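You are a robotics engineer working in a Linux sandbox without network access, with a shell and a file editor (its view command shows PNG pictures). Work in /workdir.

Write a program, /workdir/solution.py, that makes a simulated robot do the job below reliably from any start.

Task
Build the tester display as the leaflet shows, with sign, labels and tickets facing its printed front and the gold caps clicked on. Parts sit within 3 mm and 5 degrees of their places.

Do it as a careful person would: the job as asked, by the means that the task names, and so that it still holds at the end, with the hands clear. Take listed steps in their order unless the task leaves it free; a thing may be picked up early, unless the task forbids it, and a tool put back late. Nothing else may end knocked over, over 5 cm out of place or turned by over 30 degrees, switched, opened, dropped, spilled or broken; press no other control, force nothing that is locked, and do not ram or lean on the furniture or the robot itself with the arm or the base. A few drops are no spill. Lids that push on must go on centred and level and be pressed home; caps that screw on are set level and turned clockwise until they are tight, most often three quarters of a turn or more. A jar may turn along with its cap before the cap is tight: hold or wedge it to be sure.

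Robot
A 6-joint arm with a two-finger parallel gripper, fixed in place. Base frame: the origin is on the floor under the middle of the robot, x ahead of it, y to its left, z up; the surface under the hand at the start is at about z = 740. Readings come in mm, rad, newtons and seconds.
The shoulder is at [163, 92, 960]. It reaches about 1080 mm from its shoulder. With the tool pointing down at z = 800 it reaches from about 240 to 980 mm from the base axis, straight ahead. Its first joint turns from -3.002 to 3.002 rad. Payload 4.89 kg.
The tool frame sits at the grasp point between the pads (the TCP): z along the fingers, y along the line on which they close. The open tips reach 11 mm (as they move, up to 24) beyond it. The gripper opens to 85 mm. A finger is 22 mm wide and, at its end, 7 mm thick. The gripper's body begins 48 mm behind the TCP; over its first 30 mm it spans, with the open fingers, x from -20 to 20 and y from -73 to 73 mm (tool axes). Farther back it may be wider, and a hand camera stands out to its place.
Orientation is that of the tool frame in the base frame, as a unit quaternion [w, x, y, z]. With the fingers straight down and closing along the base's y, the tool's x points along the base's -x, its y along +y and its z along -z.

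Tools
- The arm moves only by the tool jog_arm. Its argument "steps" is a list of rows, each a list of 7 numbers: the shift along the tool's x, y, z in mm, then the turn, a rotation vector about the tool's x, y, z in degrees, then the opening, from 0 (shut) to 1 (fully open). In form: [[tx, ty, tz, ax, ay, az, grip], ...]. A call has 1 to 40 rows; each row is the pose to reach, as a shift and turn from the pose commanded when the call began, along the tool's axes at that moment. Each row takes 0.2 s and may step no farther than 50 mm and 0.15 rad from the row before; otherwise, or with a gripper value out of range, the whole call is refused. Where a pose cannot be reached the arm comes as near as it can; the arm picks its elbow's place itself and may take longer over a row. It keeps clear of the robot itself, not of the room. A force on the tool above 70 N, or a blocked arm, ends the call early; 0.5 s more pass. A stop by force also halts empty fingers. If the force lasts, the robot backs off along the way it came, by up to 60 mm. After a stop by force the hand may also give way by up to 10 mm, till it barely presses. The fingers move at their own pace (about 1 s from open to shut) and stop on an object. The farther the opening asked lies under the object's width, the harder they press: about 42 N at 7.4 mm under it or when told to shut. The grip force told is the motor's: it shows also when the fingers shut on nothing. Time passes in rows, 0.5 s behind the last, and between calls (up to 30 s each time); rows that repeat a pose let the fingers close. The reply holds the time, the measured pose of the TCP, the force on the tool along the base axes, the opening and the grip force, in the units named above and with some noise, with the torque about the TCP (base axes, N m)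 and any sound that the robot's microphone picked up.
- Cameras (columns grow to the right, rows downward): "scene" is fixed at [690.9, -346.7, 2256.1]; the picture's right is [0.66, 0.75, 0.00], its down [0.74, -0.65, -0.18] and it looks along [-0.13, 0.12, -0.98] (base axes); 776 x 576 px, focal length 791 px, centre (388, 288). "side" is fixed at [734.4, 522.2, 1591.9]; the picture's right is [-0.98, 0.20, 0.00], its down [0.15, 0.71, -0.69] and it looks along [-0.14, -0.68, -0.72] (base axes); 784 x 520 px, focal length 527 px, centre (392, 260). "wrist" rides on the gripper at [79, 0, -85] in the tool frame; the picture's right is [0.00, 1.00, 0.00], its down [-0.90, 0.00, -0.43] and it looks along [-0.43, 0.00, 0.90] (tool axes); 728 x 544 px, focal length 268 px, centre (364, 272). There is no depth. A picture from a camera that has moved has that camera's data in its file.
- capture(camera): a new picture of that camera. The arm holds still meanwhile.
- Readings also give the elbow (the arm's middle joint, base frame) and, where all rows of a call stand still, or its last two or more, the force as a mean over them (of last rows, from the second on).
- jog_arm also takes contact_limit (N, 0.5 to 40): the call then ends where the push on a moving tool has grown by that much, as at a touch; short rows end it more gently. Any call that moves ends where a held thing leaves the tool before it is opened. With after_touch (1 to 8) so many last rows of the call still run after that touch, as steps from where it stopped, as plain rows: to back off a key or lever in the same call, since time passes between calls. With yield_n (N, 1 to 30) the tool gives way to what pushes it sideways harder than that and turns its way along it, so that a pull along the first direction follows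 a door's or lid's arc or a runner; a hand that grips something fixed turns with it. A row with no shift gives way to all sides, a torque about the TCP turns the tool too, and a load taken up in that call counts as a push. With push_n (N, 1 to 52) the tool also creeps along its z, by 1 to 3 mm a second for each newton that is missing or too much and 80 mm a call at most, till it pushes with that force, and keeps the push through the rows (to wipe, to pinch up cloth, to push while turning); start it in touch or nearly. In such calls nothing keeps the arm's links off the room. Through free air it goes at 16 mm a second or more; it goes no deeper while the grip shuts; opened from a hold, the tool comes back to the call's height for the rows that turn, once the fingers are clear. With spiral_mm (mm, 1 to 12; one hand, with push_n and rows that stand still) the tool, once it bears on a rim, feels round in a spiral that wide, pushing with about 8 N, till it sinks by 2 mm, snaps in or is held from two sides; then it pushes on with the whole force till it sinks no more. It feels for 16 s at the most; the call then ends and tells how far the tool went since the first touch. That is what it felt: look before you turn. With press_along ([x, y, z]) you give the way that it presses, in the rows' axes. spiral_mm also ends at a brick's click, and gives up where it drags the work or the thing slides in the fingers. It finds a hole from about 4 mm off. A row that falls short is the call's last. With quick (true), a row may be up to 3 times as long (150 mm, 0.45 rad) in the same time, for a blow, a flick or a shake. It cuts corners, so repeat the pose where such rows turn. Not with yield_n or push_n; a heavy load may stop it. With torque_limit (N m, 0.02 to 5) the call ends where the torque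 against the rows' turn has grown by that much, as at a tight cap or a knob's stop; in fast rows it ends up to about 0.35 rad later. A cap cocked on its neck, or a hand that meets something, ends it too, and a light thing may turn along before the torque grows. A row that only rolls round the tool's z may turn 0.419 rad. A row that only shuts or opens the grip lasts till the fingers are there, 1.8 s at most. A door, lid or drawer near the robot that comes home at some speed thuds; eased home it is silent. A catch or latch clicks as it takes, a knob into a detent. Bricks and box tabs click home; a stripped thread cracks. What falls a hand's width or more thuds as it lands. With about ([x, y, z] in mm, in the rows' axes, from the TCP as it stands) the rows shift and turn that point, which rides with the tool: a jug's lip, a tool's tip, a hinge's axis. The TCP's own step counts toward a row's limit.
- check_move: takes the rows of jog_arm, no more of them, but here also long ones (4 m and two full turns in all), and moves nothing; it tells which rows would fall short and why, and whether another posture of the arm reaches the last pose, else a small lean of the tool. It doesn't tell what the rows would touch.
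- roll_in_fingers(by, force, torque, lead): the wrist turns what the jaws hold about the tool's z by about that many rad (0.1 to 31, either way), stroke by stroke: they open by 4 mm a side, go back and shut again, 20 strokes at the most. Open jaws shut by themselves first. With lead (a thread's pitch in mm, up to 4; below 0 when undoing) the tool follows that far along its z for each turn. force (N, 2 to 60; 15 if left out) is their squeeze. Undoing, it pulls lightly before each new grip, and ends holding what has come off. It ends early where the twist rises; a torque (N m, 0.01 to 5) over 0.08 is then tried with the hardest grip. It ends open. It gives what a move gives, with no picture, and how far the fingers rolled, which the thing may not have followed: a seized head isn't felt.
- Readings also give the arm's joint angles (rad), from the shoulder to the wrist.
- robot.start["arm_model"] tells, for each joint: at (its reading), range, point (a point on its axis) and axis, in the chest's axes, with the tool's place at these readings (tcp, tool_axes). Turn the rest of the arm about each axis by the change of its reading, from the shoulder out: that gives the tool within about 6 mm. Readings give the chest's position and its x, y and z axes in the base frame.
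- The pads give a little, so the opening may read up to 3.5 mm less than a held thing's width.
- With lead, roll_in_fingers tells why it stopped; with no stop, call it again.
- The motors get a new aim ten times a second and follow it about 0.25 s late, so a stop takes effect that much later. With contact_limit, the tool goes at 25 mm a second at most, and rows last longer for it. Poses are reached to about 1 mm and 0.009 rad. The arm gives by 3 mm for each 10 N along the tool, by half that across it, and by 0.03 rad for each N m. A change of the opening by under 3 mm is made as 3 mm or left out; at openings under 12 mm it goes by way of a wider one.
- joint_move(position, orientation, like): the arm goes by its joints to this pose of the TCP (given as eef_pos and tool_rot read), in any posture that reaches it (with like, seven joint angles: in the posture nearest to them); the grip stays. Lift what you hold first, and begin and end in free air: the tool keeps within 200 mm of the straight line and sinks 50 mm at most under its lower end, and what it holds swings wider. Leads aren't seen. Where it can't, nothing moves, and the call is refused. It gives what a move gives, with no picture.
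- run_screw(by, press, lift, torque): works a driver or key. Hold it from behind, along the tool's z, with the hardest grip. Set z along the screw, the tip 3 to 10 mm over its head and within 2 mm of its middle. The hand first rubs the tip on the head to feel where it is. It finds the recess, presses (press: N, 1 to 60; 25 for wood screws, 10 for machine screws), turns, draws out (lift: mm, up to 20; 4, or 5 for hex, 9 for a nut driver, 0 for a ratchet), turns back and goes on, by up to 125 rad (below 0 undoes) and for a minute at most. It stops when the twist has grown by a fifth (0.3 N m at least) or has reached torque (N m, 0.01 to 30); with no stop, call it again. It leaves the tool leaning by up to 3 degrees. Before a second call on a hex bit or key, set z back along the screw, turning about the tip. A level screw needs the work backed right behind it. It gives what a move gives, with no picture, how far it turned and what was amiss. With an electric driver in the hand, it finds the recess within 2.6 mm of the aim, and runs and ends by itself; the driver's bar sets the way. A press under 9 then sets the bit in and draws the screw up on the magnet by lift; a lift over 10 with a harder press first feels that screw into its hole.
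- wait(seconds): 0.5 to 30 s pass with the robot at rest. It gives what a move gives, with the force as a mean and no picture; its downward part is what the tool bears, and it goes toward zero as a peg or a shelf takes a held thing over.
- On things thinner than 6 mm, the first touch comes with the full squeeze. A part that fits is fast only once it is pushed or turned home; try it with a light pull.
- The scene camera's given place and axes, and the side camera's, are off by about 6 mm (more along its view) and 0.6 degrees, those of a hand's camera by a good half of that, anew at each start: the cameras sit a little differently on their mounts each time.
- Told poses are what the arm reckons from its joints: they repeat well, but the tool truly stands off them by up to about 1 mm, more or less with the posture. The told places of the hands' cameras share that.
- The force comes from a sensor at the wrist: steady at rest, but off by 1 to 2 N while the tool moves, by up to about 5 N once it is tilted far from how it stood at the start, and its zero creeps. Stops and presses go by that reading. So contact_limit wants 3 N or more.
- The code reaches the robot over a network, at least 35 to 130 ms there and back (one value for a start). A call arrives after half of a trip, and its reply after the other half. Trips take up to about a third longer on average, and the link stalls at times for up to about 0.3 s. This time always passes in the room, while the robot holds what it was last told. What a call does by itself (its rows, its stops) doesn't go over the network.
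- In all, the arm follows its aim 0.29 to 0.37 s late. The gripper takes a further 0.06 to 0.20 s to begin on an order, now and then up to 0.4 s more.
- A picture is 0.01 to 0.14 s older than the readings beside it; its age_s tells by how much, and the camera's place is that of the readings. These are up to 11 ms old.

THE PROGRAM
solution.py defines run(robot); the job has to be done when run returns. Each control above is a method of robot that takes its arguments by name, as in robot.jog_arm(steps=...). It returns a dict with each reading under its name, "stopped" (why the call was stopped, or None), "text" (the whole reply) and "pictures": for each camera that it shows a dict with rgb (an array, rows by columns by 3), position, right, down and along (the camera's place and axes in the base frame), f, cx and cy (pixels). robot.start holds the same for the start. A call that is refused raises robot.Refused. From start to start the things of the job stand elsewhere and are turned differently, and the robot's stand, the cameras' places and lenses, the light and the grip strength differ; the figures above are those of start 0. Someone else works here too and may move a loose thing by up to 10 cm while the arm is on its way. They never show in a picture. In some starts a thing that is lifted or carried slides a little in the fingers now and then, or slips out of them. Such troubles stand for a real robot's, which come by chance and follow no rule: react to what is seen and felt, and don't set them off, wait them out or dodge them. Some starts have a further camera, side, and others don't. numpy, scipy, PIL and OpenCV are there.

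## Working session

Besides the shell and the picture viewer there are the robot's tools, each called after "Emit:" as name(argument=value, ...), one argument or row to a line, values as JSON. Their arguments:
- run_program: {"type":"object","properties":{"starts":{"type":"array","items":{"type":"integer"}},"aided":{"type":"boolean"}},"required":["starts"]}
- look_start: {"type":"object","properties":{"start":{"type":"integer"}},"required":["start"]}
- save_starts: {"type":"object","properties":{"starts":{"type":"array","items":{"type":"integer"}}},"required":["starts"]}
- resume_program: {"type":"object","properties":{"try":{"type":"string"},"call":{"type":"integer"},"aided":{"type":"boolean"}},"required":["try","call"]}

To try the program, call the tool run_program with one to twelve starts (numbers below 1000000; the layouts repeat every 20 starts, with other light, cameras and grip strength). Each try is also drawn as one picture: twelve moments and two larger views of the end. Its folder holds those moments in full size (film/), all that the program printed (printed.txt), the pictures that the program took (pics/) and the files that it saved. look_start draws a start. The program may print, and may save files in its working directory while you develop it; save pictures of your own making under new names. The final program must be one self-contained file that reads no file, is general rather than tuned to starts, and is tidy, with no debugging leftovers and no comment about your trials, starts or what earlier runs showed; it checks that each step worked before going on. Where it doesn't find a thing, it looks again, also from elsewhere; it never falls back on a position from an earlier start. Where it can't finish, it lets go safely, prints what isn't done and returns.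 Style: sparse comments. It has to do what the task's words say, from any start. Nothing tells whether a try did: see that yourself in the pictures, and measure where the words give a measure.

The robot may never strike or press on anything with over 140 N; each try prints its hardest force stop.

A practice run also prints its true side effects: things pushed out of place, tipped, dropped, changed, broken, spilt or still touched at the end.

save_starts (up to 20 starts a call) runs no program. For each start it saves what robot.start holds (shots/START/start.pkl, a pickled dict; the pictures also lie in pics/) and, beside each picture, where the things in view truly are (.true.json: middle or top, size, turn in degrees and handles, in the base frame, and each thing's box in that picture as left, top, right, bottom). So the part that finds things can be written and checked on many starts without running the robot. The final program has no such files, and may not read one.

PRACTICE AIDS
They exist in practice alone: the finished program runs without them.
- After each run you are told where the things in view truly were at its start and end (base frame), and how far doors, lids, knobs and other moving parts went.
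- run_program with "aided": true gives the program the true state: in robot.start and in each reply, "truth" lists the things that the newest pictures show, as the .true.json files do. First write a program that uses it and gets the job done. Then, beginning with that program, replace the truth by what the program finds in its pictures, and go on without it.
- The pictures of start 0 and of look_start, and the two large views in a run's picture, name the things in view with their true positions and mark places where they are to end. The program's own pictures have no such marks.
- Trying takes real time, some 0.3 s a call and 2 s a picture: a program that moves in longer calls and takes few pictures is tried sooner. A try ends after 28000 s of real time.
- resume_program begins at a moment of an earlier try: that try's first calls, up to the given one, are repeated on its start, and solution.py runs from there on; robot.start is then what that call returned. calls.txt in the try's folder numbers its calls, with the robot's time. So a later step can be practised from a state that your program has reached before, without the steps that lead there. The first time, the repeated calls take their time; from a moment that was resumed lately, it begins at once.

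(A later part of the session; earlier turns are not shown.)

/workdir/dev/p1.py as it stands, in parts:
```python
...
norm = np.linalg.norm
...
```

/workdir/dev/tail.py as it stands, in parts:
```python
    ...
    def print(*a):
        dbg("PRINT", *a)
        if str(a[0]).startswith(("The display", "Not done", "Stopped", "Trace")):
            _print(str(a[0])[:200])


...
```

Emit:
run_program(
  starts=[264,265,266,267,268,269,270,271,272,273,274,275],
)

```text
start 264: the program ran to its end; ended at 1261 s after 789 calls; force stops 0; side effects: none; picture: runs/029_start264/film.png
truly, at the start (base frame, mm): shelf support middle [892.0, -34.0, 796.0], turned -135.0 degrees; grooved post middle [960.0, -101.0, 862.0], turned -135.0 degrees; shelf support middle [850.0, -76.0, 796.0], turned -135.0 degrees; grooved post middle [917.0, -144.0, 862.0], turned -135.0 degrees; display shelf middle [622.0, -285.0, 758.0], turned -129.0 degrees; header sign middle [979.0, -255.0, 797.0], turned -135.0 degrees; pink tester middle [525.0, -699.0, 793.0], turned -127.0 degrees; teal tester middle [600.0, -607.0, 793.0], turned -101.0 degrees; orange tester middle [479.0, -745.0, 793.0], turned -120.0 degrees; purple tester middle [571.0, -653.0, 793.0], turned -141.0 degrees; green cream pot middle [433.0, -656.0, 767.0], turned -128.0 degrees; green name ticket middle [373.0, -504.0, 767.0], turned -135.0 degrees; blue cream pot middle [665.0, -651.0, 763.0], turned -78.0 degrees; blue name ticket middle [320.0, -557.0, 767.0], turned -135.0 degrees; brown cream pot middle [489.0, -600.0, 767.0], turned -129.0 degrees; brown name ticket middle [426.0, -451.0, 767.0], turned -135.0 degrees
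truly, at the end (base frame, mm): shelf support middle [655.0, -522.0, 800.0], turned -135.0 degrees; grooved post middle [698.0, -550.0, 866.0], turned 45.0 degrees; shelf support middle [822.0, -355.0, 800.0], turned -135.0 degrees; grooved post middle [850.0, -398.0, 866.0], turned -135.0 degrees; display shelf middle [738.0, -438.0, 832.0], turned -135.0 degrees; header sign middle [773.0, -473.0, 951.0], turned -135.0 degrees; pink tester middle [796.0, -381.0, 873.0], turned -132.0 degrees; teal tester middle [757.0, -419.0, 873.0], turned -135.0 degrees; orange tester middle [719.0, -458.0, 873.0], turned -136.0 degrees; purple tester middle [681.0, -496.0, 873.0], turned -136.0 degrees; green cream pot middle [763.0, -326.0, 785.0], turned -136.0 degrees; green name ticket middle [736.0, -300.0, 781.0], turned -134.0 degrees; blue cream pot middle [718.0, -371.0, 785.0], turned -135.0 degrees; blue name ticket middle [691.0, -345.0, 781.0], turned -134.0 degrees; brown cream pot middle [672.0, -417.0, 785.0], turned -135.0 degrees; brown name ticket middle [646.0, -390.0, 781.0], turned -134.0 degrees
At the steel cup: the steel cup isn't where it was.
At the brown ticket: a move stopped (stopped in row 7: the held thing left the tool; the co.
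The brown ticket isn't quite in its place.
The display is built.

start 265: the program ran to its end; ended at 826 s after 472 calls; force stops 0; side effects: none; picture: runs/029_start265/film.png
truly, at the start (base frame, mm): shelf support middle [822.0, -34.0, 796.0], turned -135.0 degrees; grooved post middle [889.0, -101.0, 862.0], turned -135.0 degrees; shelf support middle [779.0, -77.0, 796.0], turned -135.0 degrees; grooved post middle [846.0, -144.0, 862.0], turned -135.0 degrees; display shelf middle [532.0, -303.0, 758.0], turned -134.0 degrees; header sign middle [908.0, -255.0, 797.0], turned -135.0 degrees; pink tester middle [454.0, -699.0, 793.0], turned -127.0 degrees; teal tester middle [558.0, -617.0, 793.0], turned -64.0 degrees; orange tester middle [408.0, -745.0, 793.0], turned -120.0 degrees; purple tester middle [500.0, -653.0, 793.0], turned -141.0 degrees; green cream pot middle [362.0, -656.0, 767.0], turned -128.0 degrees; green name ticket middle [302.0, -504.0, 767.0], turned -135.0 degrees; blue cream pot middle [434.0, -501.0, 767.0], turned -141.0 degrees; blue name ticket middle [249.0, -557.0, 767.0], turned -135.0 degrees; brown cream pot middle [429.0, -623.0, 767.0], turned -85.0 degrees; brown name ticket middle [355.0, -451.0, 767.0], turned -135.0 degrees
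truly, at the end (base frame, mm): shelf support middle [751.0, -355.0, 800.0], turned -135.0 degrees; grooved post middle [779.0, -398.0, 866.0], turned -135.0 degrees; shelf support middle [584.0, -522.0, 800.0], turned -135.0 degrees; grooved post middle [627.0, -550.0, 866.0], turned 45.0 degrees; display shelf middle [668.0, -439.0, 832.0], turned -135.0 degrees; header sign middle [703.0, -474.0, 951.0], turned -135.0 degrees; pink tester middle [726.0, -381.0, 873.0], turned -135.0 degrees; teal tester middle [688.0, -419.0, 873.0], turned -135.0 degrees; orange tester middle [649.0, -458.0, 873.0], turned -136.0 degrees; purple tester middle [610.0, -497.0, 873.0], turned -135.0 degrees; green cream pot middle [692.0, -327.0, 785.0], turned -135.0 degrees; green name ticket middle [665.0, -301.0, 781.0], turned -134.0 degrees; blue cream pot middle [646.0, -372.0, 785.0], turned -134.0 degrees; blue name ticket middle [620.0, -346.0, 781.0], turned -134.0 degrees; brown cream pot middle [601.0, -417.0, 785.0], turned -135.0 degrees; brown name ticket middle [575.0, -391.0, 781.0], turned -134.0 degrees
The display is built.

start 266: the program ran to its end; ended at 1086 s after 559 calls; force stops 0; side effects: none; picture: runs/029_start266/film.png
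truly, at the start (base frame, mm): shelf support middle [963.0, 107.0, 796.0], turned -135.0 degrees; grooved post middle [1030.0, 40.0, 862.0], turned -135.0 degrees; shelf support middle [921.0, 65.0, 796.0], turned -135.0 degrees; grooved post middle [988.0, -2.0, 862.0], turned -135.0 degrees; display shelf middle [673.0, -161.0, 758.0], turned -134.0 degrees; header sign middle [1049.0, -114.0, 797.0], turned -135.0 degrees; pink tester middle [595.0, -557.0, 793.0], turned -127.0 degrees; teal tester middle [710.0, -467.0, 793.0], turned 153.0 degrees; orange tester middle [549.0, -603.0, 793.0], turned -120.0 degrees; purple tester middle [641.0, -511.0, 793.0], turned -141.0 degrees; green cream pot middle [517.0, -535.0, 767.0], turned 131.0 degrees; green name ticket middle [443.0, -363.0, 767.0], turned -135.0 degrees; blue cream pot middle [590.0, -349.0, 767.0], turned 9.0 degrees; blue name ticket middle [390.0, -416.0, 767.0], turned -135.0 degrees; brown cream pot middle [498.0, -439.0, 767.0], turned 47.0 degrees; brown name ticket middle [496.0, -310.0, 767.0], turned -135.0 degrees
truly, at the end (base frame, mm): shelf support middle [892.0, -214.0, 800.0], turned -135.0 degrees; grooved post middle [768.0, -409.0, 866.0], turned 45.0 degrees; shelf support middle [726.0, -381.0, 800.0], turned -135.0 degrees; grooved post middle [920.0, -257.0, 866.0], turned -135.0 degrees; display shelf middle [809.0, -297.0, 832.0], turned -135.0 degrees; header sign middle [844.0, -333.0, 951.0], turned -135.0 degrees; pink tester middle [867.0, -240.0, 873.0], turned -135.0 degrees; teal tester middle [827.0, -278.0, 873.0], turned -135.0 degrees; orange tester middle [790.0, -317.0, 873.0], turned -134.0 degrees; purple tester middle [752.0, -355.0, 873.0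], turned -135.0 degrees; green cream pot middle [832.0, -185.0, 785.0], turned -136.0 degrees; green name ticket middle [807.0, -159.0, 781.0], turned -134.0 degrees; blue cream pot middle [787.0, -231.0, 785.0], turned -134.0 degrees; blue name ticket middle [762.0, -204.0, 781.0], turned -134.0 degrees; brown cream pot middle [742.0, -276.0, 785.0], turned -135.0 degrees; brown name ticket middle [716.0, -250.0, 781.0], turned -134.0 degrees
At the sign: a move stopped (stopped in row 10: the held thing left the tool; the c.
At the purple tester: a move stopped (stopped in row 8: the held thing left the tool; the co.
The display is built.

start 267: the program ran to its end; ended at 1134 s after 624 calls; force stops 0; side effects: none; picture: runs/029_start267/film.png
truly, at the start (base frame, mm): shelf support middle [822.0, 107.0, 796.0], turned -135.0 degrees; grooved post middle [889.0, 40.0, 862.0], turned -135.0 degrees; shelf support middle [779.0, 65.0, 796.0], turned -135.0 degrees; grooved post middle [846.0, -2.0, 862.0], turned -135.0 degrees; display shelf middle [467.0, -172.0, 758.0], turned -129.0 degrees; header sign middle [908.0, -113.0, 797.0], turned -135.0 degrees; pink tester middle [454.0, -557.0, 793.0], turned -127.0 degrees; teal tester middle [525.0, -468.0, 793.0], turned 140.0 degrees; orange tester middle [408.0, -603.0, 793.0], turned -120.0 degrees; purple tester middle [500.0, -511.0, 793.0], turned -141.0 degrees; green cream pot middle [399.0, -501.0, 767.0], turned 81.0 degrees; green name ticket middle [302.0, -363.0, 767.0], turned -135.0 degrees; blue cream pot middle [486.0, -426.0, 767.0], turned -67.0 degrees; blue name ticket middle [249.0, -416.0, 767.0], turned -135.0 degrees; brown cream pot middle [339.0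, -422.0, 767.0], turned -93.0 degrees; brown name ticket middle [355.0, -310.0, 767.0], turned -135.0 degrees
truly, at the end (base frame, mm): shelf support middle [751.0, -214.0, 800.0], turned -135.0 degrees; grooved post middle [779.0, -257.0, 866.0], turned -135.0 degrees; shelf support middle [584.0, -380.0, 800.0], turned -135.0 degrees; grooved post middle [627.0, -409.0, 866.0], turned 45.0 degrees; display shelf middle [667.0, -298.0, 832.0], turned -135.0 degrees; header sign middle [703.0, -333.0, 951.0], turned -135.0 degrees; pink tester middle [725.0, -241.0, 873.0], turned -135.0 degrees; teal tester middle [686.0, -279.0, 873.0], turned -137.0 degrees; orange tester middle [648.0, -317.0, 873.0], turned -135.0 degrees; purple tester middle [610.0, -355.0, 873.0], turned -135.0 degrees; green cream pot middle [692.0, -185.0, 785.0], turned -135.0 degrees; green name ticket middle [665.0, -160.0, 781.0], turned -134.0 degrees; blue cream pot middle [646.0, -231.0, 785.0], turned -134.0 degrees; blue name ticket middle [620.0, -204.0, 781.0], turned -134.0 degrees; brown cream pot middle [601.0, -276.0, 785.0], turned -135.0 degrees; brown name ticket middle [575.0, -249.0, 781.0], turned -134.0 degrees
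At the left cap: the left cap isn't where it was.
The right cap hasn't clicked.
At the teal tester: a move stopped (stopped in row 6: the held thing left the tool; the co.
The display is built.

start 268: the program ran to its end; ended at 855 s after 500 calls; force stops 0; side effects: none; picture: runs/029_start268/film.png
truly, at the start (base frame, mm): shelf support middle [963.0, 107.0, 796.0], turned -135.0 degrees; grooved post middle [1030.0, 40.0, 862.0], turned -135.0 degrees; shelf support middle [921.0, 65.0, 796.0], turned -135.0 degrees; grooved post middle [988.0, -2.0, 862.0], turned -135.0 degrees; display shelf middle [661.0, -190.0, 758.0], turned -144.0 degrees; header sign middle [1049.0, -114.0, 797.0], turned -135.0 degrees; pink tester middle [595.0, -557.0, 793.0], turned -127.0 degrees; teal tester middle [687.0, -465.0, 793.0], turned -147.0 degrees; orange tester middle [534.0, -602.0, 793.0], turned -154.0 degrees; purple tester middle [641.0, -511.0, 793.0], turned -141.0 degrees; green cream pot middle [470.0, -424.0, 767.0], turned -124.0 degrees; green name ticket middle [443.0, -363.0, 767.0], turned -135.0 degrees; blue cream pot middle [410.0, -478.0, 767.0], turned -104.0 degrees; blue name ticket middle [390.0, -416.0, 767.0], turned -135.0 degrees; brown cream pot middle [579.0, -421.0, 767.0], turned -33.0 degrees; brown name ticket middle [496.0, -310.0, 767.0], turned -135.0 degrees
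truly, at the end (base frame, mm): shelf support middle [892.0, -213.0, 800.0], turned -135.0 degrees; grooved post middle [768.0, -408.0, 866.0], turned 45.0 degrees; shelf support middle [725.0, -380.0, 800.0], turned -135.0 degrees; grooved post middle [920.0, -256.0, 866.0], turned -135.0 degrees; display shelf middle [809.0, -297.0, 832.0], turned -135.0 degrees; header sign middle [844.0, -332.0, 951.0], turned -135.0 degrees; pink tester middle [866.0, -239.0, 873.0], turned -137.0 degrees; teal tester middle [828.0, -277.0, 873.0], turned -136.0 degrees; orange tester middle [790.0, -316.0, 873.0], turned -135.0 degrees; purple tester middle [752.0, -355.0, 873.0], turned -136.0 degrees; green cream pot middle [833.0, -185.0, 785.0], turned -135.0 degrees; green name ticket middle [807.0, -159.0, 781.0], turned -134.0 degrees; blue cream pot middle [788.0, -230.0, 785.0], turned -135.0 degrees; blue name ticket middle [762.0, -204.0, 781.0], turned -134.0 degrees; brown cream pot middle [742.0, -275.0, 785.0], turned -136.0 degrees; brown name ticket middle [716.0, -250.0, 781.0], turned -134.0 degrees
The left cap hasn't clicked.
At the purple tester: the brown pot isn't where it was.
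The display is built.

start 269: the program ran to its end; ended at 1499 s after 726 calls; force stops 0; side effects: none; picture: runs/029_start269/film.png
truly, at the start (base frame, mm): shelf support middle [963.0, 107.0, 796.0], turned -135.0 degrees; grooved post middle [1030.0, 40.0, 862.0], turned -135.0 degrees; shelf support middle [921.0, 65.0, 796.0], turned -135.0 degrees; grooved post middle [988.0, -2.0, 862.0], turned -135.0 degrees; display shelf middle [706.0, -152.0, 758.0], turned 53.0 degrees; header sign middle [1049.0, -114.0, 797.0], turned -135.0 degrees; pink tester middle [579.0, -547.0, 793.0], turned 122.0 degrees; teal tester middle [687.0, -465.0, 793.0], turned -147.0 degrees; orange tester middle [549.0, -603.0, 793.0], turned -120.0 degrees; purple tester middle [641.0, -511.0, 793.0], turned -141.0 degrees; green cream pot middle [471.0, -420.0, 767.0], turned 153.0 degrees; green name ticket middle [443.0, -363.0, 767.0], turned -135.0 degrees; blue cream pot middle [600.0, -369.0, 767.0], turned -45.0 degrees; blue name ticket middle [390.0, -416.0, 767.0], turned -135.0 degrees; brown cream pot middle [582.0, -446.0, 767.0], turned 178.0 degrees; brown name ticket middle [496.0, -310.0, 767.0], turned -135.0 degrees
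truly, at the end (base frame, mm): shelf support middle [892.0, -214.0, 800.0], turned -135.0 degrees; grooved post middle [769.0, -408.0, 866.0], turned 45.0 degrees; shelf support middle [725.0, -380.0, 800.0], turned -135.0 degrees; grooved post middle [920.0, -257.0, 866.0], turned -135.0 degrees; display shelf middle [809.0, -297.0, 832.0], turned 45.0 degrees; header sign middle [844.0, -332.0, 951.0], turned -135.0 degrees; pink tester middle [866.0, -240.0, 873.0], turned -135.0 degrees; teal tester middle [829.0, -279.0, 873.0], turned -136.0 degrees; orange tester middle [791.0, -317.0, 873.0], turned -136.0 degrees; purple tester middle [753.0, -355.0, 873.0], turned -135.0 degrees; green cream pot middle [832.0, -185.0, 785.0], turned -135.0 degrees; green name ticket middle [806.0, -160.0, 781.0], turned -134.0 degrees; blue cream pot middle [787.0, -231.0, 785.0], turned -135.0 degrees; blue name ticket middle [762.0, -204.0, 781.0], turned -134.0 degrees; brown cream pot middle [742.0, -276.0, 785.0], turned -135.0 degrees; brown name ticket middle [716.0, -250.0, 781.0], turned -134.0 degrees
At the right post: a move stopped (stopped in row 35: the held thing left the tool; the c.
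The left cap hasn't clicked.
The right cap hasn't clicked.
At the teal tester: a move stopped (stopped in row 6: the held thing left the tool; the co.
At the purple tester: a move stopped (stopped in row 6: the held thing left the tool; the co.
At the steel cup: a move stopped (stopped in row 16: the held thing left the tool; the c.
The display is built.

start 270: the program ran to its end; ended at 888 s after 506 calls; force stops 0; side effects: none; picture: runs/029_start270/film.png
truly, at the start (base frame, mm): shelf support middle [857.0, 72.0, 796.0], turned -135.0 degrees; grooved post middle [924.0, 5.0, 862.0], turned -135.0 degrees; shelf support middle [815.0, 30.0, 796.0], turned -135.0 degrees; grooved post middle [882.0, -37.0, 862.0], turned -135.0 degrees; display shelf middle [567.0, -197.0, 758.0], turned -133.0 degrees; header sign middle [943.0, -149.0, 797.0], turned -135.0 degrees; pink tester middle [489.0, -593.0, 793.0], turned -127.0 degrees; teal tester middle [581.0, -501.0, 793.0], turned -147.0 degrees; orange tester middle [450.0, -634.0, 793.0], turned 47.0 degrees; purple tester middle [530.0, -555.0, 793.0], turned -105.0 degrees; green cream pot middle [397.0, -550.0, 767.0], turned -128.0 degrees; green name ticket middle [337.0, -398.0, 767.0], turned -135.0 degrees; blue cream pot middle [430.0, -366.0, 767.0], turned 20.0 degrees; blue name ticket middle [284.0, -451.0, 767.0], turned -135.0 degrees; brown cream pot middle [373.0, -466.0, 767.0], turned -139.0 degrees; brown name ticket middle [390.0, -345.0, 767.0], turned -135.0 degrees
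truly, at the end (base frame, mm): shelf support middle [787.0, -249.0, 800.0], turned -135.0 degrees; grooved post middle [814.0, -291.0, 866.0], turned -135.0 degrees; shelf support middle [619.0, -416.0, 800.0], turned -135.0 degrees; grooved post middle [662.0, -444.0, 866.0], turned 46.0 degrees; display shelf middle [703.0, -333.0, 832.0], turned -135.0 degrees; header sign middle [738.0, -368.0, 951.0], turned -135.0 degrees; pink tester middle [761.0, -276.0, 873.0], turned -134.0 degrees; teal tester middle [722.0, -315.0, 873.0], turned -136.0 degrees; orange tester middle [684.0, -353.0, 873.0], turned -135.0 degrees; purple tester middle [646.0, -391.0, 873.0], turned -135.0 degrees; green cream pot middle [726.0, -221.0, 785.0], turned -135.0 degrees; green name ticket middle [701.0, -194.0, 781.0], turned -134.0 degrees; blue cream pot middle [682.0, -267.0, 785.0], turned -135.0 degrees; blue name ticket middle [655.0, -240.0, 781.0], turned -134.0 degrees; brown cream pot middle [636.0, -312.0, 785.0], turned -135.0 degrees; brown name ticket middle [610.0, -285.0, 781.0], turned -134.0 degrees
At the steel cup: the steel cup isn't where it was.
The display is built.

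start 271: the program ran to its end; ended at 1057 s after 563 calls; force stops 0; side effects: none; picture: runs/029_start271/film.png
truly, at the start (base frame, mm): shelf support middle [786.0, 72.0, 796.0], turned -135.0 degrees; grooved post middle [853.0, 5.0, 862.0], turned -135.0 degrees; shelf support middle [744.0, 30.0, 796.0], turned -135.0 degrees; grooved post middle [811.0, -38.0, 862.0], turned -135.0 degrees; display shelf middle [520.0, -173.0, 758.0], turned 47.0 degrees; header sign middle [873.0, -149.0, 797.0], turned -135.0 degrees; pink tester middle [418.0, -593.0, 793.0], turned -127.0 degrees; teal tester middle [510.0, -501.0, 793.0], turned -147.0 degrees; orange tester middle [373.0, -639.0, 793.0], turned -120.0 degrees; purple tester middle [478.0, -542.0, 793.0], turned 120.0 degrees; green cream pot middle [354.0, -572.0, 767.0], turned -10.0 degrees; green name ticket middle [266.0, -398.0, 767.0], turned -135.0 degrees; blue cream pot middle [436.0, -441.0, 767.0], turned -131.0 degrees; blue name ticket middle [213.0, -451.0, 767.0], turned -135.0 degrees; brown cream pot middle [264.0, -476.0, 767.0], turned 35.0 degrees; brown name ticket middle [320.0, -345.0, 767.0], turned -135.0 degrees
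truly, at the end (base frame, mm): shelf support middle [716.0, -249.0, 800.0], turned -135.0 degrees; grooved post middle [744.0, -292.0, 866.0], turned -135.0 degrees; shelf support middle [549.0, -416.0, 800.0], turned 45.0 degrees; grooved post middle [591.0, -444.0, 866.0], turned 45.0 degrees; display shelf middle [632.0, -333.0, 832.0], turned 45.0 degrees; header sign middle [667.0, -368.0, 951.0], turned -135.0 degrees; pink tester middle [690.0, -275.0, 873.0], turned -134.0 degrees; teal tester middle [652.0, -313.0, 873.0], turned -134.0 degrees; orange tester middle [614.0, -352.0, 873.0], turned -134.0 degrees; purple tester middle [575.0, -390.0, 873.0], turned -137.0 degrees; green cream pot middle [656.0, -221.0, 785.0], turned -135.0 degrees; green name ticket middle [630.0, -195.0, 781.0], turned -134.0 degrees; blue cream pot middle [611.0, -267.0, 785.0], turned -135.0 degrees; blue name ticket middle [584.0, -240.0, 781.0], turned -134.0 degrees; brown cream pot middle [566.0, -312.0, 785.0], turned -134.0 degrees; brown name ticket middle [539.0, -285.0, 781.0], turned -134.0 degrees
The left cap hasn't clicked.
At the right support: a move stopped (stopped in row 12: the held thing left the tool; the c.
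The display is built.

start 272: the program ran to its end; ended at 1345 s after 668 calls; force stops 0; side effects: none; picture: runs/029_start272/film.png
truly, at the start (base frame, mm): shelf support middle [786.0, 1.0, 796.0], turned -135.0 degrees; grooved post middle [853.0, -66.0, 862.0], turned -135.0 degrees; shelf support middle [744.0, -41.0, 796.0], turned -135.0 degrees; grooved post middle [811.0, -108.0, 862.0], turned -135.0 degrees; display shelf middle [481.0, -300.0, 758.0], turned -147.0 degrees; header sign middle [873.0, -220.0, 797.0], turned -135.0 degrees; pink tester middle [418.0, -663.0, 793.0], turned -127.0 degrees; teal tester middle [510.0, -571.0, 793.0], turned -147.0 degrees; orange tester middle [372.0, -709.0, 793.0], turned -120.0 degrees; purple tester middle [464.0, -617.0, 793.0], turned -141.0 degrees; green cream pot middle [348.0, -653.0, 767.0], turned -148.0 degrees; green name ticket middle [266.0, -469.0, 767.0], turned -135.0 degrees; blue cream pot middle [365.0, -448.0, 767.0], turned 127.0 degrees; blue name ticket middle [213.0, -522.0, 767.0], turned -135.0 degrees; brown cream pot middle [312.0, -499.0, 767.0], turned -45.0 degrees; brown name ticket middle [320.0, -416.0, 767.0], turned -135.0 degrees
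truly, at the end (base frame, mm): shelf support middle [716.0, -320.0, 800.0], turned -135.0 degrees; grooved post middle [591.0, -514.0, 866.0], turned 45.0 degrees; shelf support middle [549.0, -487.0, 800.0], turned -135.0 degrees; grooved post middle [744.0, -362.0, 866.0], turned -134.0 degrees; display shelf middle [632.0, -404.0, 832.0], turned -135.0 degrees; header sign middle [668.0, -438.0, 951.0], turned -135.0 degrees; pink tester middle [690.0, -347.0, 873.0], turned -134.0 degrees; teal tester middle [651.0, -384.0, 873.0], turned -135.0 degrees; orange tester middle [613.0, -424.0, 873.0], turned -135.0 degrees; purple tester middle [575.0, -461.0, 873.0], turned -136.0 degrees; green cream pot middle [657.0, -292.0, 785.0], turned -135.0 degrees; green name ticket middle [630.0, -265.0, 781.0], turned -134.0 degrees; blue cream pot middle [610.0, -337.0, 785.0], turned -135.0 degrees; blue name ticket middle [585.0, -310.0, 781.0], turned -134.0 degrees; brown cream pot middle [566.0, -382.0, 785.0], turned -135.0 degrees; brown name ticket middle [540.0, -356.0, 781.0], turned -134.0 degrees
The right cap isn't to be seen in its place.
At the teal tester: a move stopped (stopped in row 6: the held thing left the tool; the co.
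At the brown pot: the green ticket isn't where it was.
The display is built.

start 273: the program ran to its end; ended at 950 s after 526 calls; force stops 0; side effects: none; picture: runs/029_start273/film.png
truly, at the start (base frame, mm): shelf support middle [786.0, 72.0, 796.0], turned -135.0 degrees; grooved post middle [853.0, 5.0, 862.0], turned -135.0 degrees; shelf support middle [744.0, 30.0, 796.0], turned -135.0 degrees; grooved post middle [811.0, -37.0, 862.0], turned -135.0 degrees; display shelf middle [513.0, -168.0, 758.0], turned -156.0 degrees; header sign middle [873.0, -149.0, 797.0], turned -135.0 degrees; pink tester middle [414.0, -604.0, 793.0], turned 82.0 degrees; teal tester middle [511.0, -501.0, 793.0], turned -147.0 degrees; orange tester middle [373.0, -639.0, 793.0], turned -120.0 degrees; purple tester middle [465.0, -547.0, 793.0], turned -141.0 degrees; green cream pot middle [354.0, -401.0, 767.0], turned 142.0 degrees; green name ticket middle [267.0, -398.0, 767.0], turned -135.0 degrees; blue cream pot middle [464.0, -651.0, 762.0], turned 15.0 degrees; blue name ticket middle [214.0, -451.0, 767.0], turned -135.0 degrees; brown cream pot middle [311.0, -474.0, 767.0], turned -129.0 degrees; brown name ticket middle [320.0, -345.0, 767.0], turned -135.0 degrees
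truly, at the end (base frame, mm): shelf support middle [716.0, -249.0, 800.0], turned -135.0 degrees; grooved post middle [591.0, -444.0, 866.0], turned 46.0 degrees; shelf support middle [549.0, -416.0, 800.0], turned -135.0 degrees; grooved post middle [743.0, -292.0, 866.0], turned -134.0 degrees; display shelf middle [632.0, -333.0, 832.0], turned -135.0 degrees; header sign middle [667.0, -368.0, 951.0], turned -135.0 degrees; pink tester middle [690.0, -276.0, 873.0], turned -134.0 degrees; teal tester middle [651.0, -314.0, 873.0], turned -135.0 degrees; orange tester middle [614.0, -352.0, 873.0], turned -135.0 degrees; purple tester middle [575.0, -391.0, 873.0], turned -136.0 degrees; green cream pot middle [657.0, -221.0, 785.0], turned -135.0 degrees; green name ticket middle [630.0, -194.0, 781.0], turned -134.0 degrees; blue cream pot middle [610.0, -265.0, 785.0], turned -136.0 degrees; blue name ticket middle [585.0, -239.0, 781.0], turned -134.0 degrees; brown cream pot middle [565.0, -311.0, 785.0], turned -136.0 degrees; brown name ticket middle [540.0, -285.0, 781.0], turned -134.0 degrees
At the green pot: the green pot isn't where it was.
The display is built.

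start 274: the program ran to its end; ended at 971 s after 516 calls; force stops 0; side effects: none; picture: runs/029_start274/film.png
truly, at the start (base frame, mm): shelf support middle [892.0, 107.0, 796.0], turned -135.0 degrees; grooved post middle [960.0, 40.0, 862.0], turned -135.0 degrees; shelf support middle [850.0, 65.0, 796.0], turned -135.0 degrees; grooved post middle [917.0, -2.0, 862.0], turned -135.0 degrees; display shelf middle [602.0, -161.0, 758.0], turned -133.0 degrees; header sign middle [979.0, -113.0, 797.0], turned -135.0 degrees; pink tester middle [508.0, -561.0, 793.0], turned 125.0 degrees; teal tester middle [617.0, -465.0, 793.0], turned -147.0 degrees; orange tester middle [479.0, -603.0, 793.0], turned -120.0 degrees; purple tester middle [571.0, -511.0, 793.0], turned -141.0 degrees; green cream pot middle [371.0, -418.0, 767.0], turned 135.0 degrees; green name ticket middle [373.0, -363.0, 767.0], turned -135.0 degrees; blue cream pot middle [542.0, -405.0, 767.0], turned -131.0 degrees; blue name ticket middle [320.0, -416.0, 767.0], turned -135.0 degrees; brown cream pot middle [507.0, -470.0, 767.0], turned 44.0 degrees; brown name ticket middle [426.0, -310.0, 767.0], turned -135.0 degrees
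truly, at the end (base frame, mm): shelf support middle [822.0, -213.0, 800.0], turned -135.0 degrees; grooved post middle [850.0, -257.0, 866.0], turned -135.0 degrees; shelf support middle [655.0, -381.0, 800.0], turned -135.0 degrees; grooved post middle [698.0, -408.0, 866.0], turned 45.0 degrees; display shelf middle [739.0, -297.0, 832.0], turned -135.0 degrees; header sign middle [774.0, -332.0, 951.0], turned -135.0 degrees; pink tester middle [797.0, -241.0, 873.0], turned -135.0 degrees; teal tester middle [759.0, -278.0, 873.0], turned -135.0 degrees; orange tester middle [721.0, -317.0, 873.0], turned -135.0 degrees; purple tester middle [682.0, -355.0, 873.0], turned -134.0 degrees; green cream pot middle [763.0, -185.0, 785.0], turned -135.0 degrees; green name ticket middle [736.0, -159.0, 781.0], turned -134.0 degrees; blue cream pot middle [718.0, -230.0, 785.0], turned -135.0 degrees; blue name ticket middle [691.0, -205.0, 781.0], turned -134.0 degrees; brown cream pot middle [672.0, -276.0, 785.0], turned -135.0 degrees; brown name ticket middle [646.0, -249.0, 781.0], turned -134.0 degrees
At the right cap: the right cap isn't where it was.
The display is built.

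start 275: the program ran to its end; ended at 949 s after 494 calls; force stops 0; side effects: none; picture: runs/029_start275/film.png
truly, at the start (base frame, mm): shelf support middle [786.0, 72.0, 796.0], turned -135.0 degrees; grooved post middle [853.0, 5.0, 862.0], turned -135.0 degrees; shelf support middle [744.0, 30.0, 796.0], turned -135.0 degrees; grooved post middle [811.0, -38.0, 862.0], turned -135.0 degrees; display shelf middle [496.0, -197.0, 758.0], turned -134.0 degrees; header sign middle [873.0, -149.0, 797.0], turned -135.0 degrees; pink tester middle [418.0, -593.0, 793.0], turned -127.0 degrees; teal tester middle [519.0, -511.0, 793.0], turned 146.0 degrees; orange tester middle [375.0, -658.0, 793.0], turned -170.0 degrees; purple tester middle [464.0, -547.0, 793.0], turned -141.0 degrees; green cream pot middle [279.0, -450.0, 767.0], turned 29.0 degrees; green name ticket middle [266.0, -398.0, 767.0], turned -135.0 degrees; blue cream pot middle [473.0, -640.0, 762.0], turned -43.0 degrees; blue name ticket middle [213.0, -451.0, 767.0], turned -135.0 degrees; brown cream pot middle [406.0, -513.0, 767.0], turned 176.0 degrees; brown name ticket middle [320.0, -345.0, 767.0], turned -135.0 degrees
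truly, at the end (base frame, mm): shelf support middle [716.0, -249.0, 800.0], turned -135.0 degrees; grooved post middle [744.0, -292.0, 866.0], turned -135.0 degrees; shelf support middle [548.0, -416.0, 800.0], turned -135.0 degrees; grooved post middle [591.0, -444.0, 866.0], turned 45.0 degrees; display shelf middle [632.0, -333.0, 832.0], turned -135.0 degrees; header sign middle [667.0, -368.0, 951.0], turned -135.0 degrees; pink tester middle [690.0, -276.0, 873.0], turned -135.0 degrees; teal tester middle [652.0, -314.0, 873.0], turned -135.0 degrees; orange tester middle [613.0, -352.0, 873.0], turned -135.0 degrees; purple tester middle [575.0, -390.0, 873.0], turned -135.0 degrees; green cream pot middle [656.0, -221.0, 785.0], turned -135.0 degrees; green name ticket middle [630.0, -195.0, 781.0], turned -134.0 degrees; blue cream pot middle [610.0, -266.0, 785.0], turned -134.0 degrees; blue name ticket middle [585.0, -240.0, 781.0], turned -134.0 degrees; brown cream pot middle [566.0, -311.0, 785.0], turned -135.0 degrees; brown name ticket middle [539.0, -285.0, 781.0], turned -134.0 degrees
At the shelf: a move stopped (stopped in row 6: the held thing left the tool; the co.
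The display is built.
```

```bash
cd /workdir; ls runs/029_start272 runs/029_start272/film; ls runs/029_start272/pics | tail -8; ls runs/029_start272/pics | wc -l
```

```text
runs/029_start272:
calls.txt
film
film.png
pics
printed.txt
solution.py

runs/029_start272/film:
00_0s.png
01_35s.png
02_98s.png
03_150s.png
04_217s.png
05_279s.png
06_413s.png
07_545s.png
08_761s.png
09_1042s.png
10_1159s.png
11_1345s.png
710_wrist.json
710_wrist.png
712_wrist.json
712_wrist.png
714_wrist.json
714_wrist.png
716_wrist.json
716_wrist.png
330
```

View /workdir/runs/029_start272/film.png

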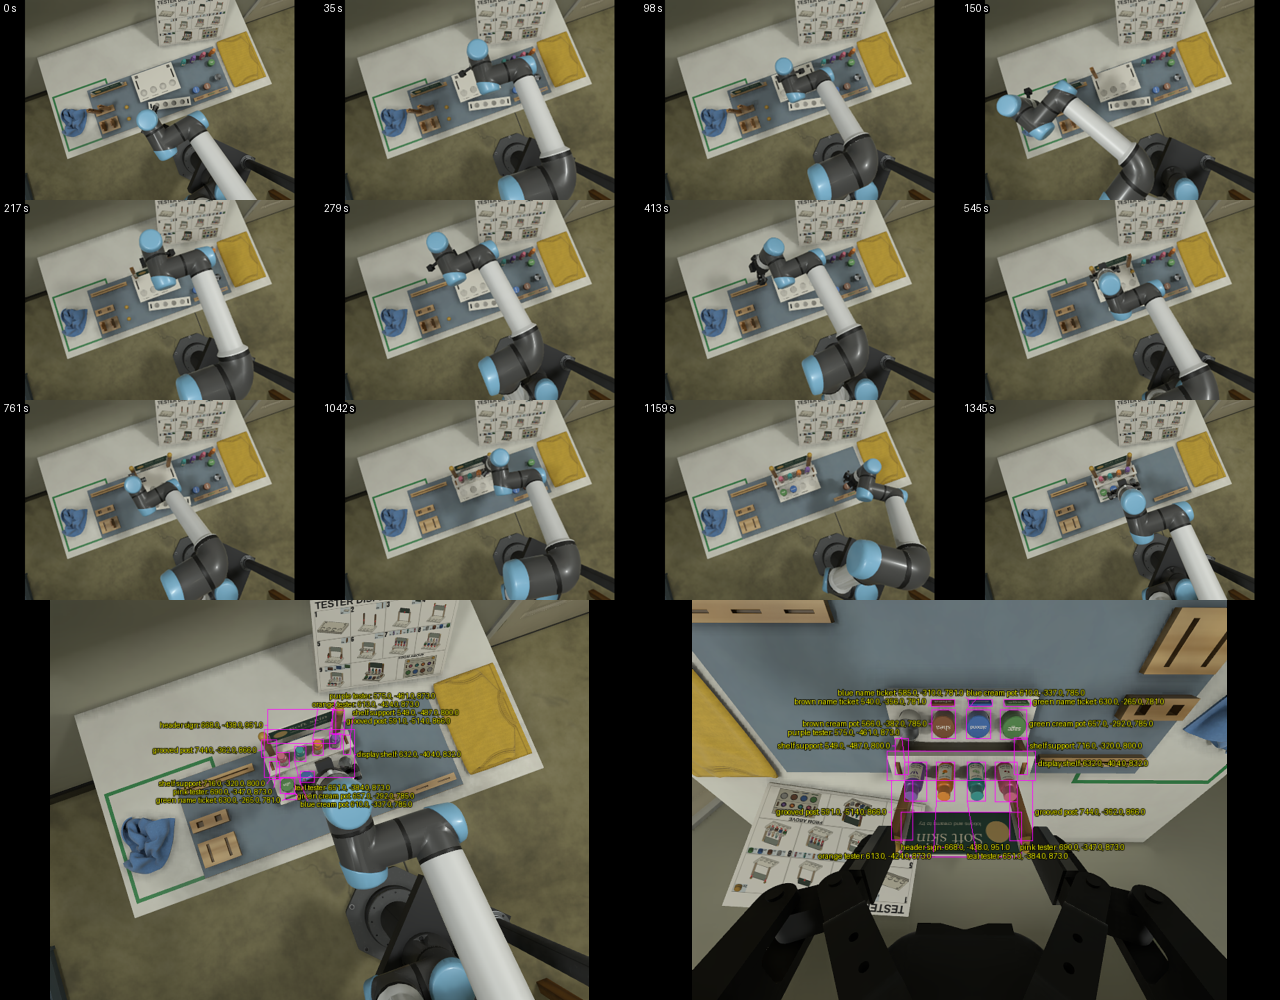

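```bash
cd /workdir && cat > dev/final_views.py <<'E'
import sys,glob,cv2,numpy as np
run,k=sys.argv[1],int(sys.argv[2])
box=list(map(int,sys.argv[3:7])) if len(sys.argv)>3 else [130,100,600,420]
ims=[]
for d in sorted(glob.glob(f'/workdir/runs/{run}_start*')):
    fs=sorted(glob.glob(d+'/pics/*_wrist.png'),key=lambda f:int(f.split('/')[-1].split('_')[0]))
    im=cv2.imread(fs[-k])[::-1,::-1]
    im=np.clip(im*(200/np.percentile(im,92)),0,255).astype(np.uint8)[box[1]:box[3],box[0]:box[2]].copy()
    cv2.putText(im,d[-3:],(5,20),0,.7,(0,255,255),2); ims.append(im)
while len(ims)%3: ims.append(0*ims[0])
cv2.imwrite('/tmp/a.png',np.vstack([np.hstack(ims[i:i+3]) for i in range(0,len(ims),3)]))
E
python3 dev/final_views.py 029 4 130 170 600 470; cp /tmp/a.png /tmp/b.png; python3 dev/final_views.py 029 3 130 170 600 470; head -5 runs/029_start272/calls.txt
```

```text
1 0.1 s capture
2 3.1 s jog_arm
3 3.2 s capture
4 5.6 s jog_arm
5 5.7 s capture
```

View /tmp/b.png

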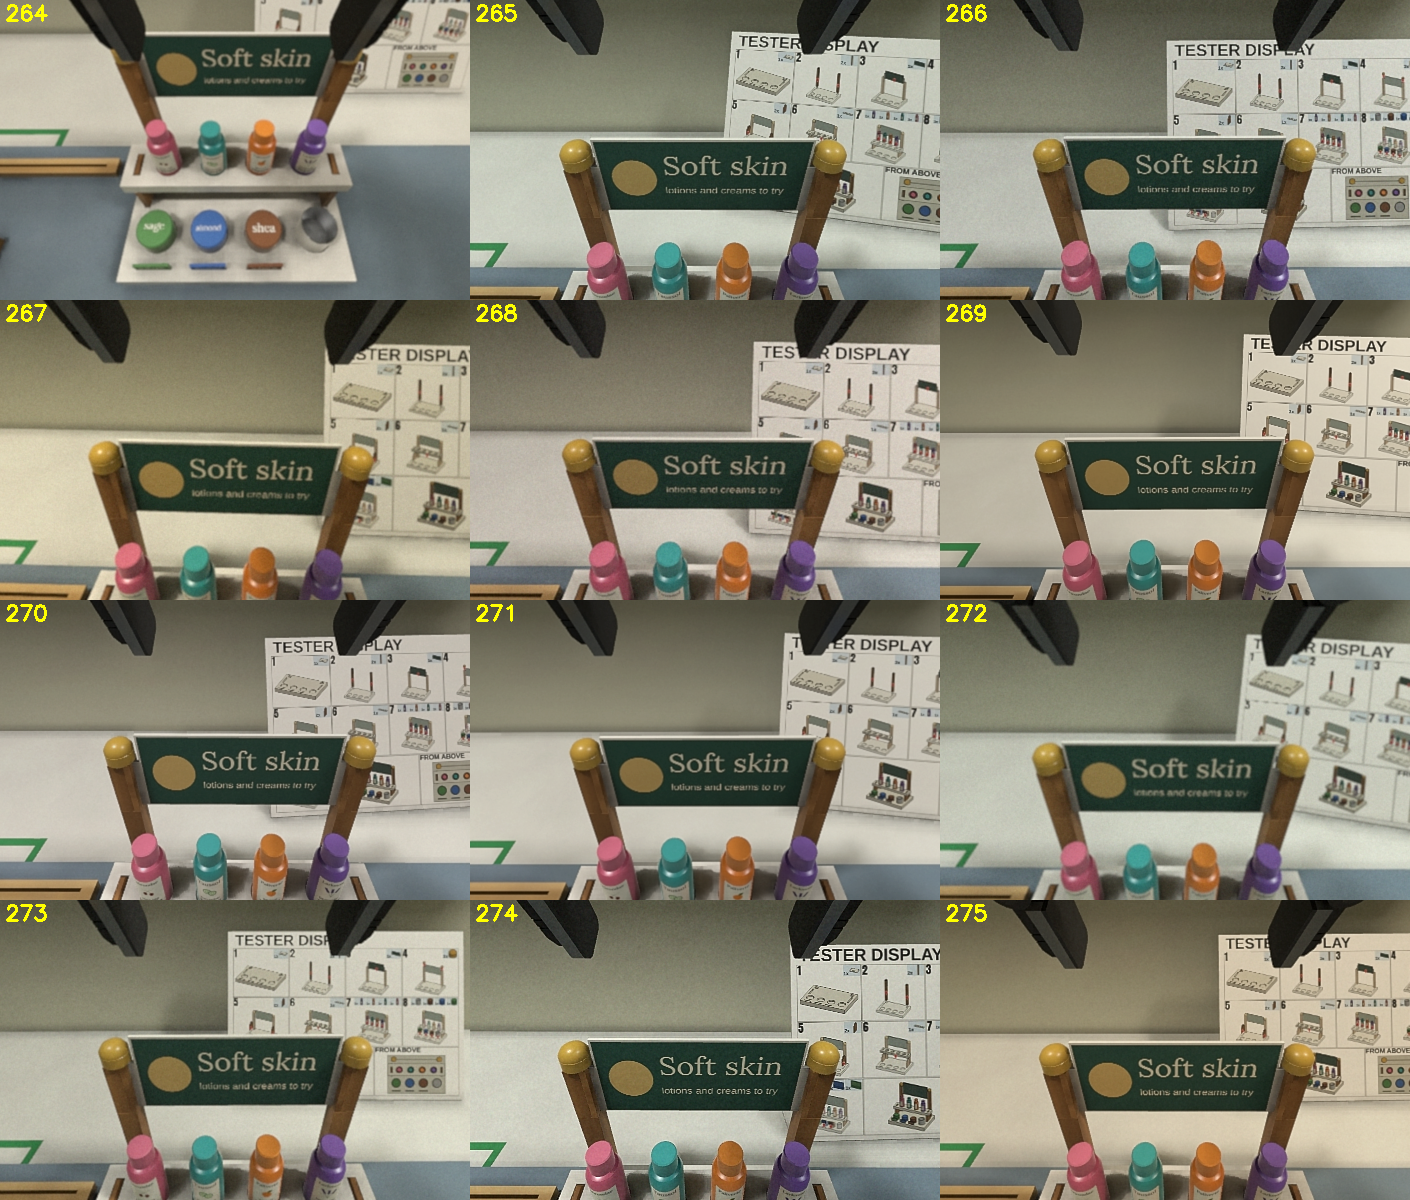

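View /tmp/a.png

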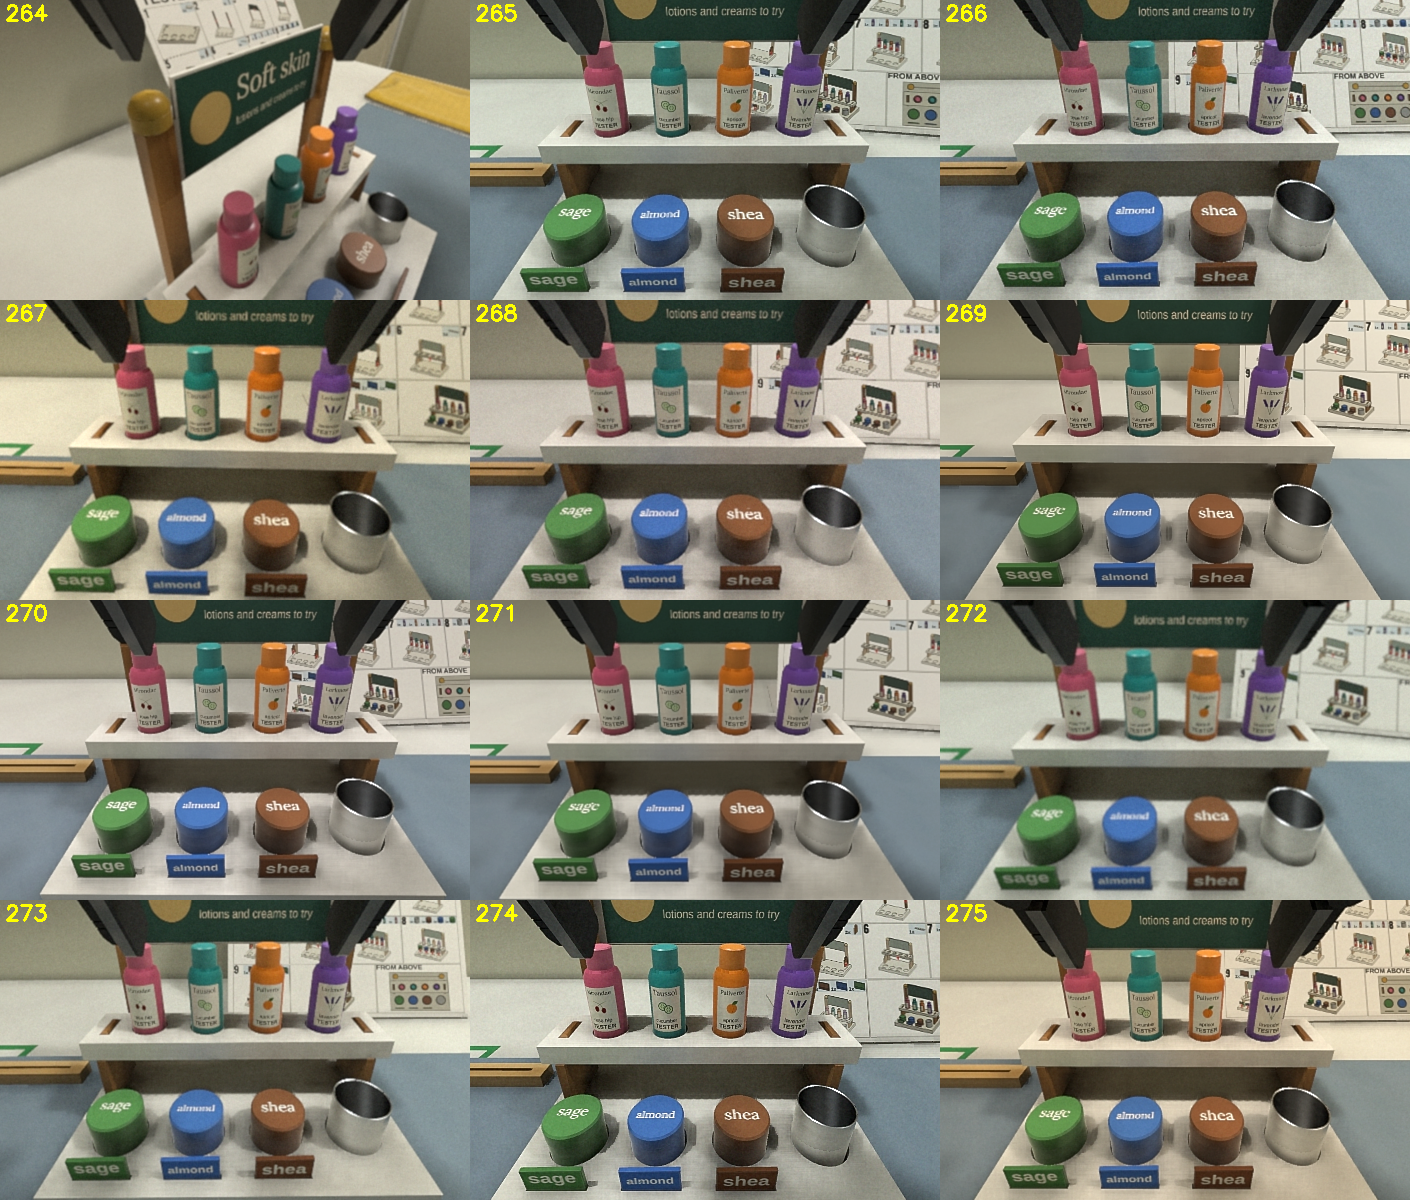

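```bash
cd /workdir && cat > dev/measure.py <<'E'
import numpy as np,sys
# order: support L, support R, post L, post R, shelf, sign, testers x4, then pot,ticket x3
N=[(-118,21,800),(118,21,800),(-107.5,71,866),(107.5,71,866),(0,21,832),(0,71,951)]+[(x,21,873) for x in(-81,-27,27,81)]
for x in(-96,-32,32): N+=[(x,-41,785),(x,-78,781)]
N=np.array(N,float); U=np.array([-1,-1,0])/2**.5; V=np.array([1,-1,0])/2**.5
W=N[:,:1]*U+N[:,1:2]*V+N[:,2:]*[0,0,1]
names='supL supR postL postR shelf sign pink teal orange purple gpot gtic bpot btic brpot brtic'.split()
for l in sys.stdin:
    s,*r=l.split(); P=np.array(r,float).reshape(16,4); d=P[:,:3]-W; d[:,:2]-=np.median(d[:,:2],0); e=np.linalg.norm(d,axis=1)
    y=P[:,3]+135; y[[0,1,3,4]]=(y[[0,1,3,4]]+90)%180-90
    print(s,'worst %.1f mm (%s), %.0f deg (%s)'%(e.max(),names[e.argmax()],abs(y).max(),names[abs(y).argmax()]))
E
python3 dev/measure.py <<'E'
264 822 -355 800 -135 655 -522 800 -135 850 -398 866 -135 698 -550 866 45 738 -438 832 -135 773 -473 951 -135 796 -381 873 -132 757 -419 873 -135 719 -458 873 -136 681 -496 873 -136 763 -326 785 -136 736 -300 781 -134 718 -371 785 -135 691 -345 781 -134 672 -417 785 -135 646 -390 781 -134
265 751 -355 800 -135 584 -522 800 -135 779 -398 866 -135 627 -550 866 45 668 -439 832 -135 703 -474 951 -135 726 -381 873 -135 688 -419 873 -135 649 -458 873 -136 610 -497 873 -135 692 -327 785 -135 665 -301 781 -134 646 -372 785 -134 620 -346 781 -134 601 -417 785 -135 575 -391 781 -134
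266 892 -214 800 -135 726 -381 800 -135 920 -257 866 -135 768 -409 866 45 809 -297 832 -135 844 -333 951 -135 867 -240 873 -135 827 -278 873 -135 790 -317 873 -134 752 -355 873 -135 832 -185 785 -136 807 -159 781 -134 787 -231 785 -134 762 -204 781 -134 742 -276 785 -135 716 -250 781 -134
267 751 -214 800 -135 584 -380 800 -135 779 -257 866 -135 627 -409 866 45 667 -298 832 -135 703 -333 951 -135 725 -241 873 -135 686 -279 873 -137 648 -317 873 -135 610 -355 873 -135 692 -185 785 -135 665 -160 781 -134 646 -231 785 -134 620 -204 781 -134 601 -276 785 -135 575 -249 781 -134
268 892 -213 800 -135 725 -380 800 -135 920 -256 866 -135 768 -408 866 45 809 -297 832 -135 844 -332 951 -135 866 -239 873 -137 828 -277 873 -136 790 -316 873 -135 752 -355 873 -136 833 -185 785 -135 807 -159 781 -134 788 -230 785 -135 762 -204 781 -134 742 -275 785 -136 716 -250 781 -134
269 892 -214 800 -135 725 -380 800 -135 920 -257 866 -135 769 -408 866 45 809 -297 832 45 844 -332 951 -135 866 -240 873 -135 829 -279 873 -136 791 -317 873 -136 753 -355 873 -135 832 -185 785 -135 806 -160 781 -134 787 -231 785 -135 762 -204 781 -134 742 -276 785 -135 716 -250 781 -134
270 787 -249 800 -135 619 -416 800 -135 814 -291 866 -135 662 -444 866 46 703 -333 832 -135 738 -368 951 -135 761 -276 873 -134 722 -315 873 -136 684 -353 873 -135 646 -391 873 -135 726 -221 785 -135 701 -194 781 -134 682 -267 785 -135 655 -240 781 -134 636 -312 785 -135 610 -285 781 -134
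271 716 -249 800 -135 549 -416 800 45 744 -292 866 -135 591 -444 866 45 632 -333 832 45 667 -368 951 -135 690 -275 873 -134 652 -313 873 -134 614 -352 873 -134 575 -390 873 -137 656 -221 785 -135 630 -195 781 -134 611 -267 785 -135 584 -240 781 -134 566 -312 785 -134 539 -285 781 -134
272 716 -320 800 -135 549 -487 800 -135 744 -362 866 -134 591 -514 866 45 632 -404 832 -135 668 -438 951 -135 690 -347 873 -134 651 -384 873 -135 613 -424 873 -135 575 -461 873 -136 657 -292 785 -135 630 -265 781 -134 610 -337 785 -135 585 -310 781 -134 566 -382 785 -135 540 -356 781 -134
273 716 -249 800 -135 549 -416 800 -135 743 -292 866 -134 591 -444 866 46 632 -333 832 -135 667 -368 951 -135 690 -276 873 -134 651 -314 873 -135 614 -352 873 -135 575 -391 873 -136 657 -221 785 -135 630 -194 781 -134 610 -265 785 -136 585 -239 781 -134 565 -311 785 -136 540 -285 781 -134
274 822 -213 800 -135 655 -381 800 -135 850 -257 866 -135 698 -408 866 45 739 -297 832 -135 774 -332 951 -135 797 -241 873 -135 759 -278 873 -135 721 -317 873 -135 682 -355 873 -134 763 -185 785 -135 736 -159 781 -134 718 -230 785 -135 691 -205 781 -134 672 -276 785 -135 646 -249 781 -134
275 716 -249 800 -135 548 -416 800 -135 744 -292 866 -135 591 -444 866 45 632 -333 832 -135 667 -368 951 -135 690 -276 873 -135 652 -314 873 -135 613 -352 873 -135 575 -390 873 -135 656 -221 785 -135 630 -195 781 -134 610 -266 785 -134 585 -240 781 -134 566 -311 785 -135 539 -285 781 -134
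E
awk '$2>330 && $2<560 && /capture/' runs/029_start272/calls.txt | tr '\n' ';' | cut -c1-900; echo; ls runs/029_start272/pics | grep png | sed 's/_wrist.png//' | awk '$1+0>140 && $1+0<300' | tr '\n' ' '
```

```text
264 worst 1.0 mm (bpot), 3 deg (pink)
265 worst 1.4 mm (teal), 1 deg (orange)
266 worst 1.1 mm (pink), 1 deg (orange)
267 worst 1.3 mm (brtic), 2 deg (teal)
268 worst 1.2 mm (purple), 2 deg (pink)
269 worst 1.7 mm (purple), 1 deg (teal)
270 worst 1.4 mm (teal), 1 deg (postR)
271 worst 0.9 mm (orange), 2 deg (purple)
272 worst 1.5 mm (orange), 1 deg (postL)
273 worst 1.5 mm (bpot), 1 deg (postL)
274 worst 1.7 mm (orange), 1 deg (purple)
275 worst 0.9 mm (teal), 1 deg (gtic)
158 330.3 s capture;160 338.2 s capture;162 341.1 s capture;164 343.9 s capture;168 352.9 s capture;170 355.6 s capture;172 358.1 s capture;174 360.7 s capture;176 362.7 s capture;178 365.6 s capture;180 368.4 s capture;182 382.9 s capture;184 389.1 s capture;186 399.9 s capture;188 412.6 s capture;190 417.1 s capture;193 437.9 s capture;195 444.6 s capture;197 448.6 s capture;199 455.2 s capture;202 474.1 s capture;204 479.0 s capture;206 481.6 s capture;208 488.2 s capture;210 492.7 s capture;213 511.1 s capture;215 516.0 s capture;217 518.6 s capture;219 525.1 s capture;221 529.6 s capture;224 550.3 s capture;226 555.3 s capture;228 559.0 s capture;

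141 153 161 165 177 185 188 190 192 196 198 201 203 205 207 209 212 214 216 219 221 225 227 229 231 235 237 239 241 243 247 249 251 253 255 259 261 263 265 269 276 282 285 287 289 293 
```

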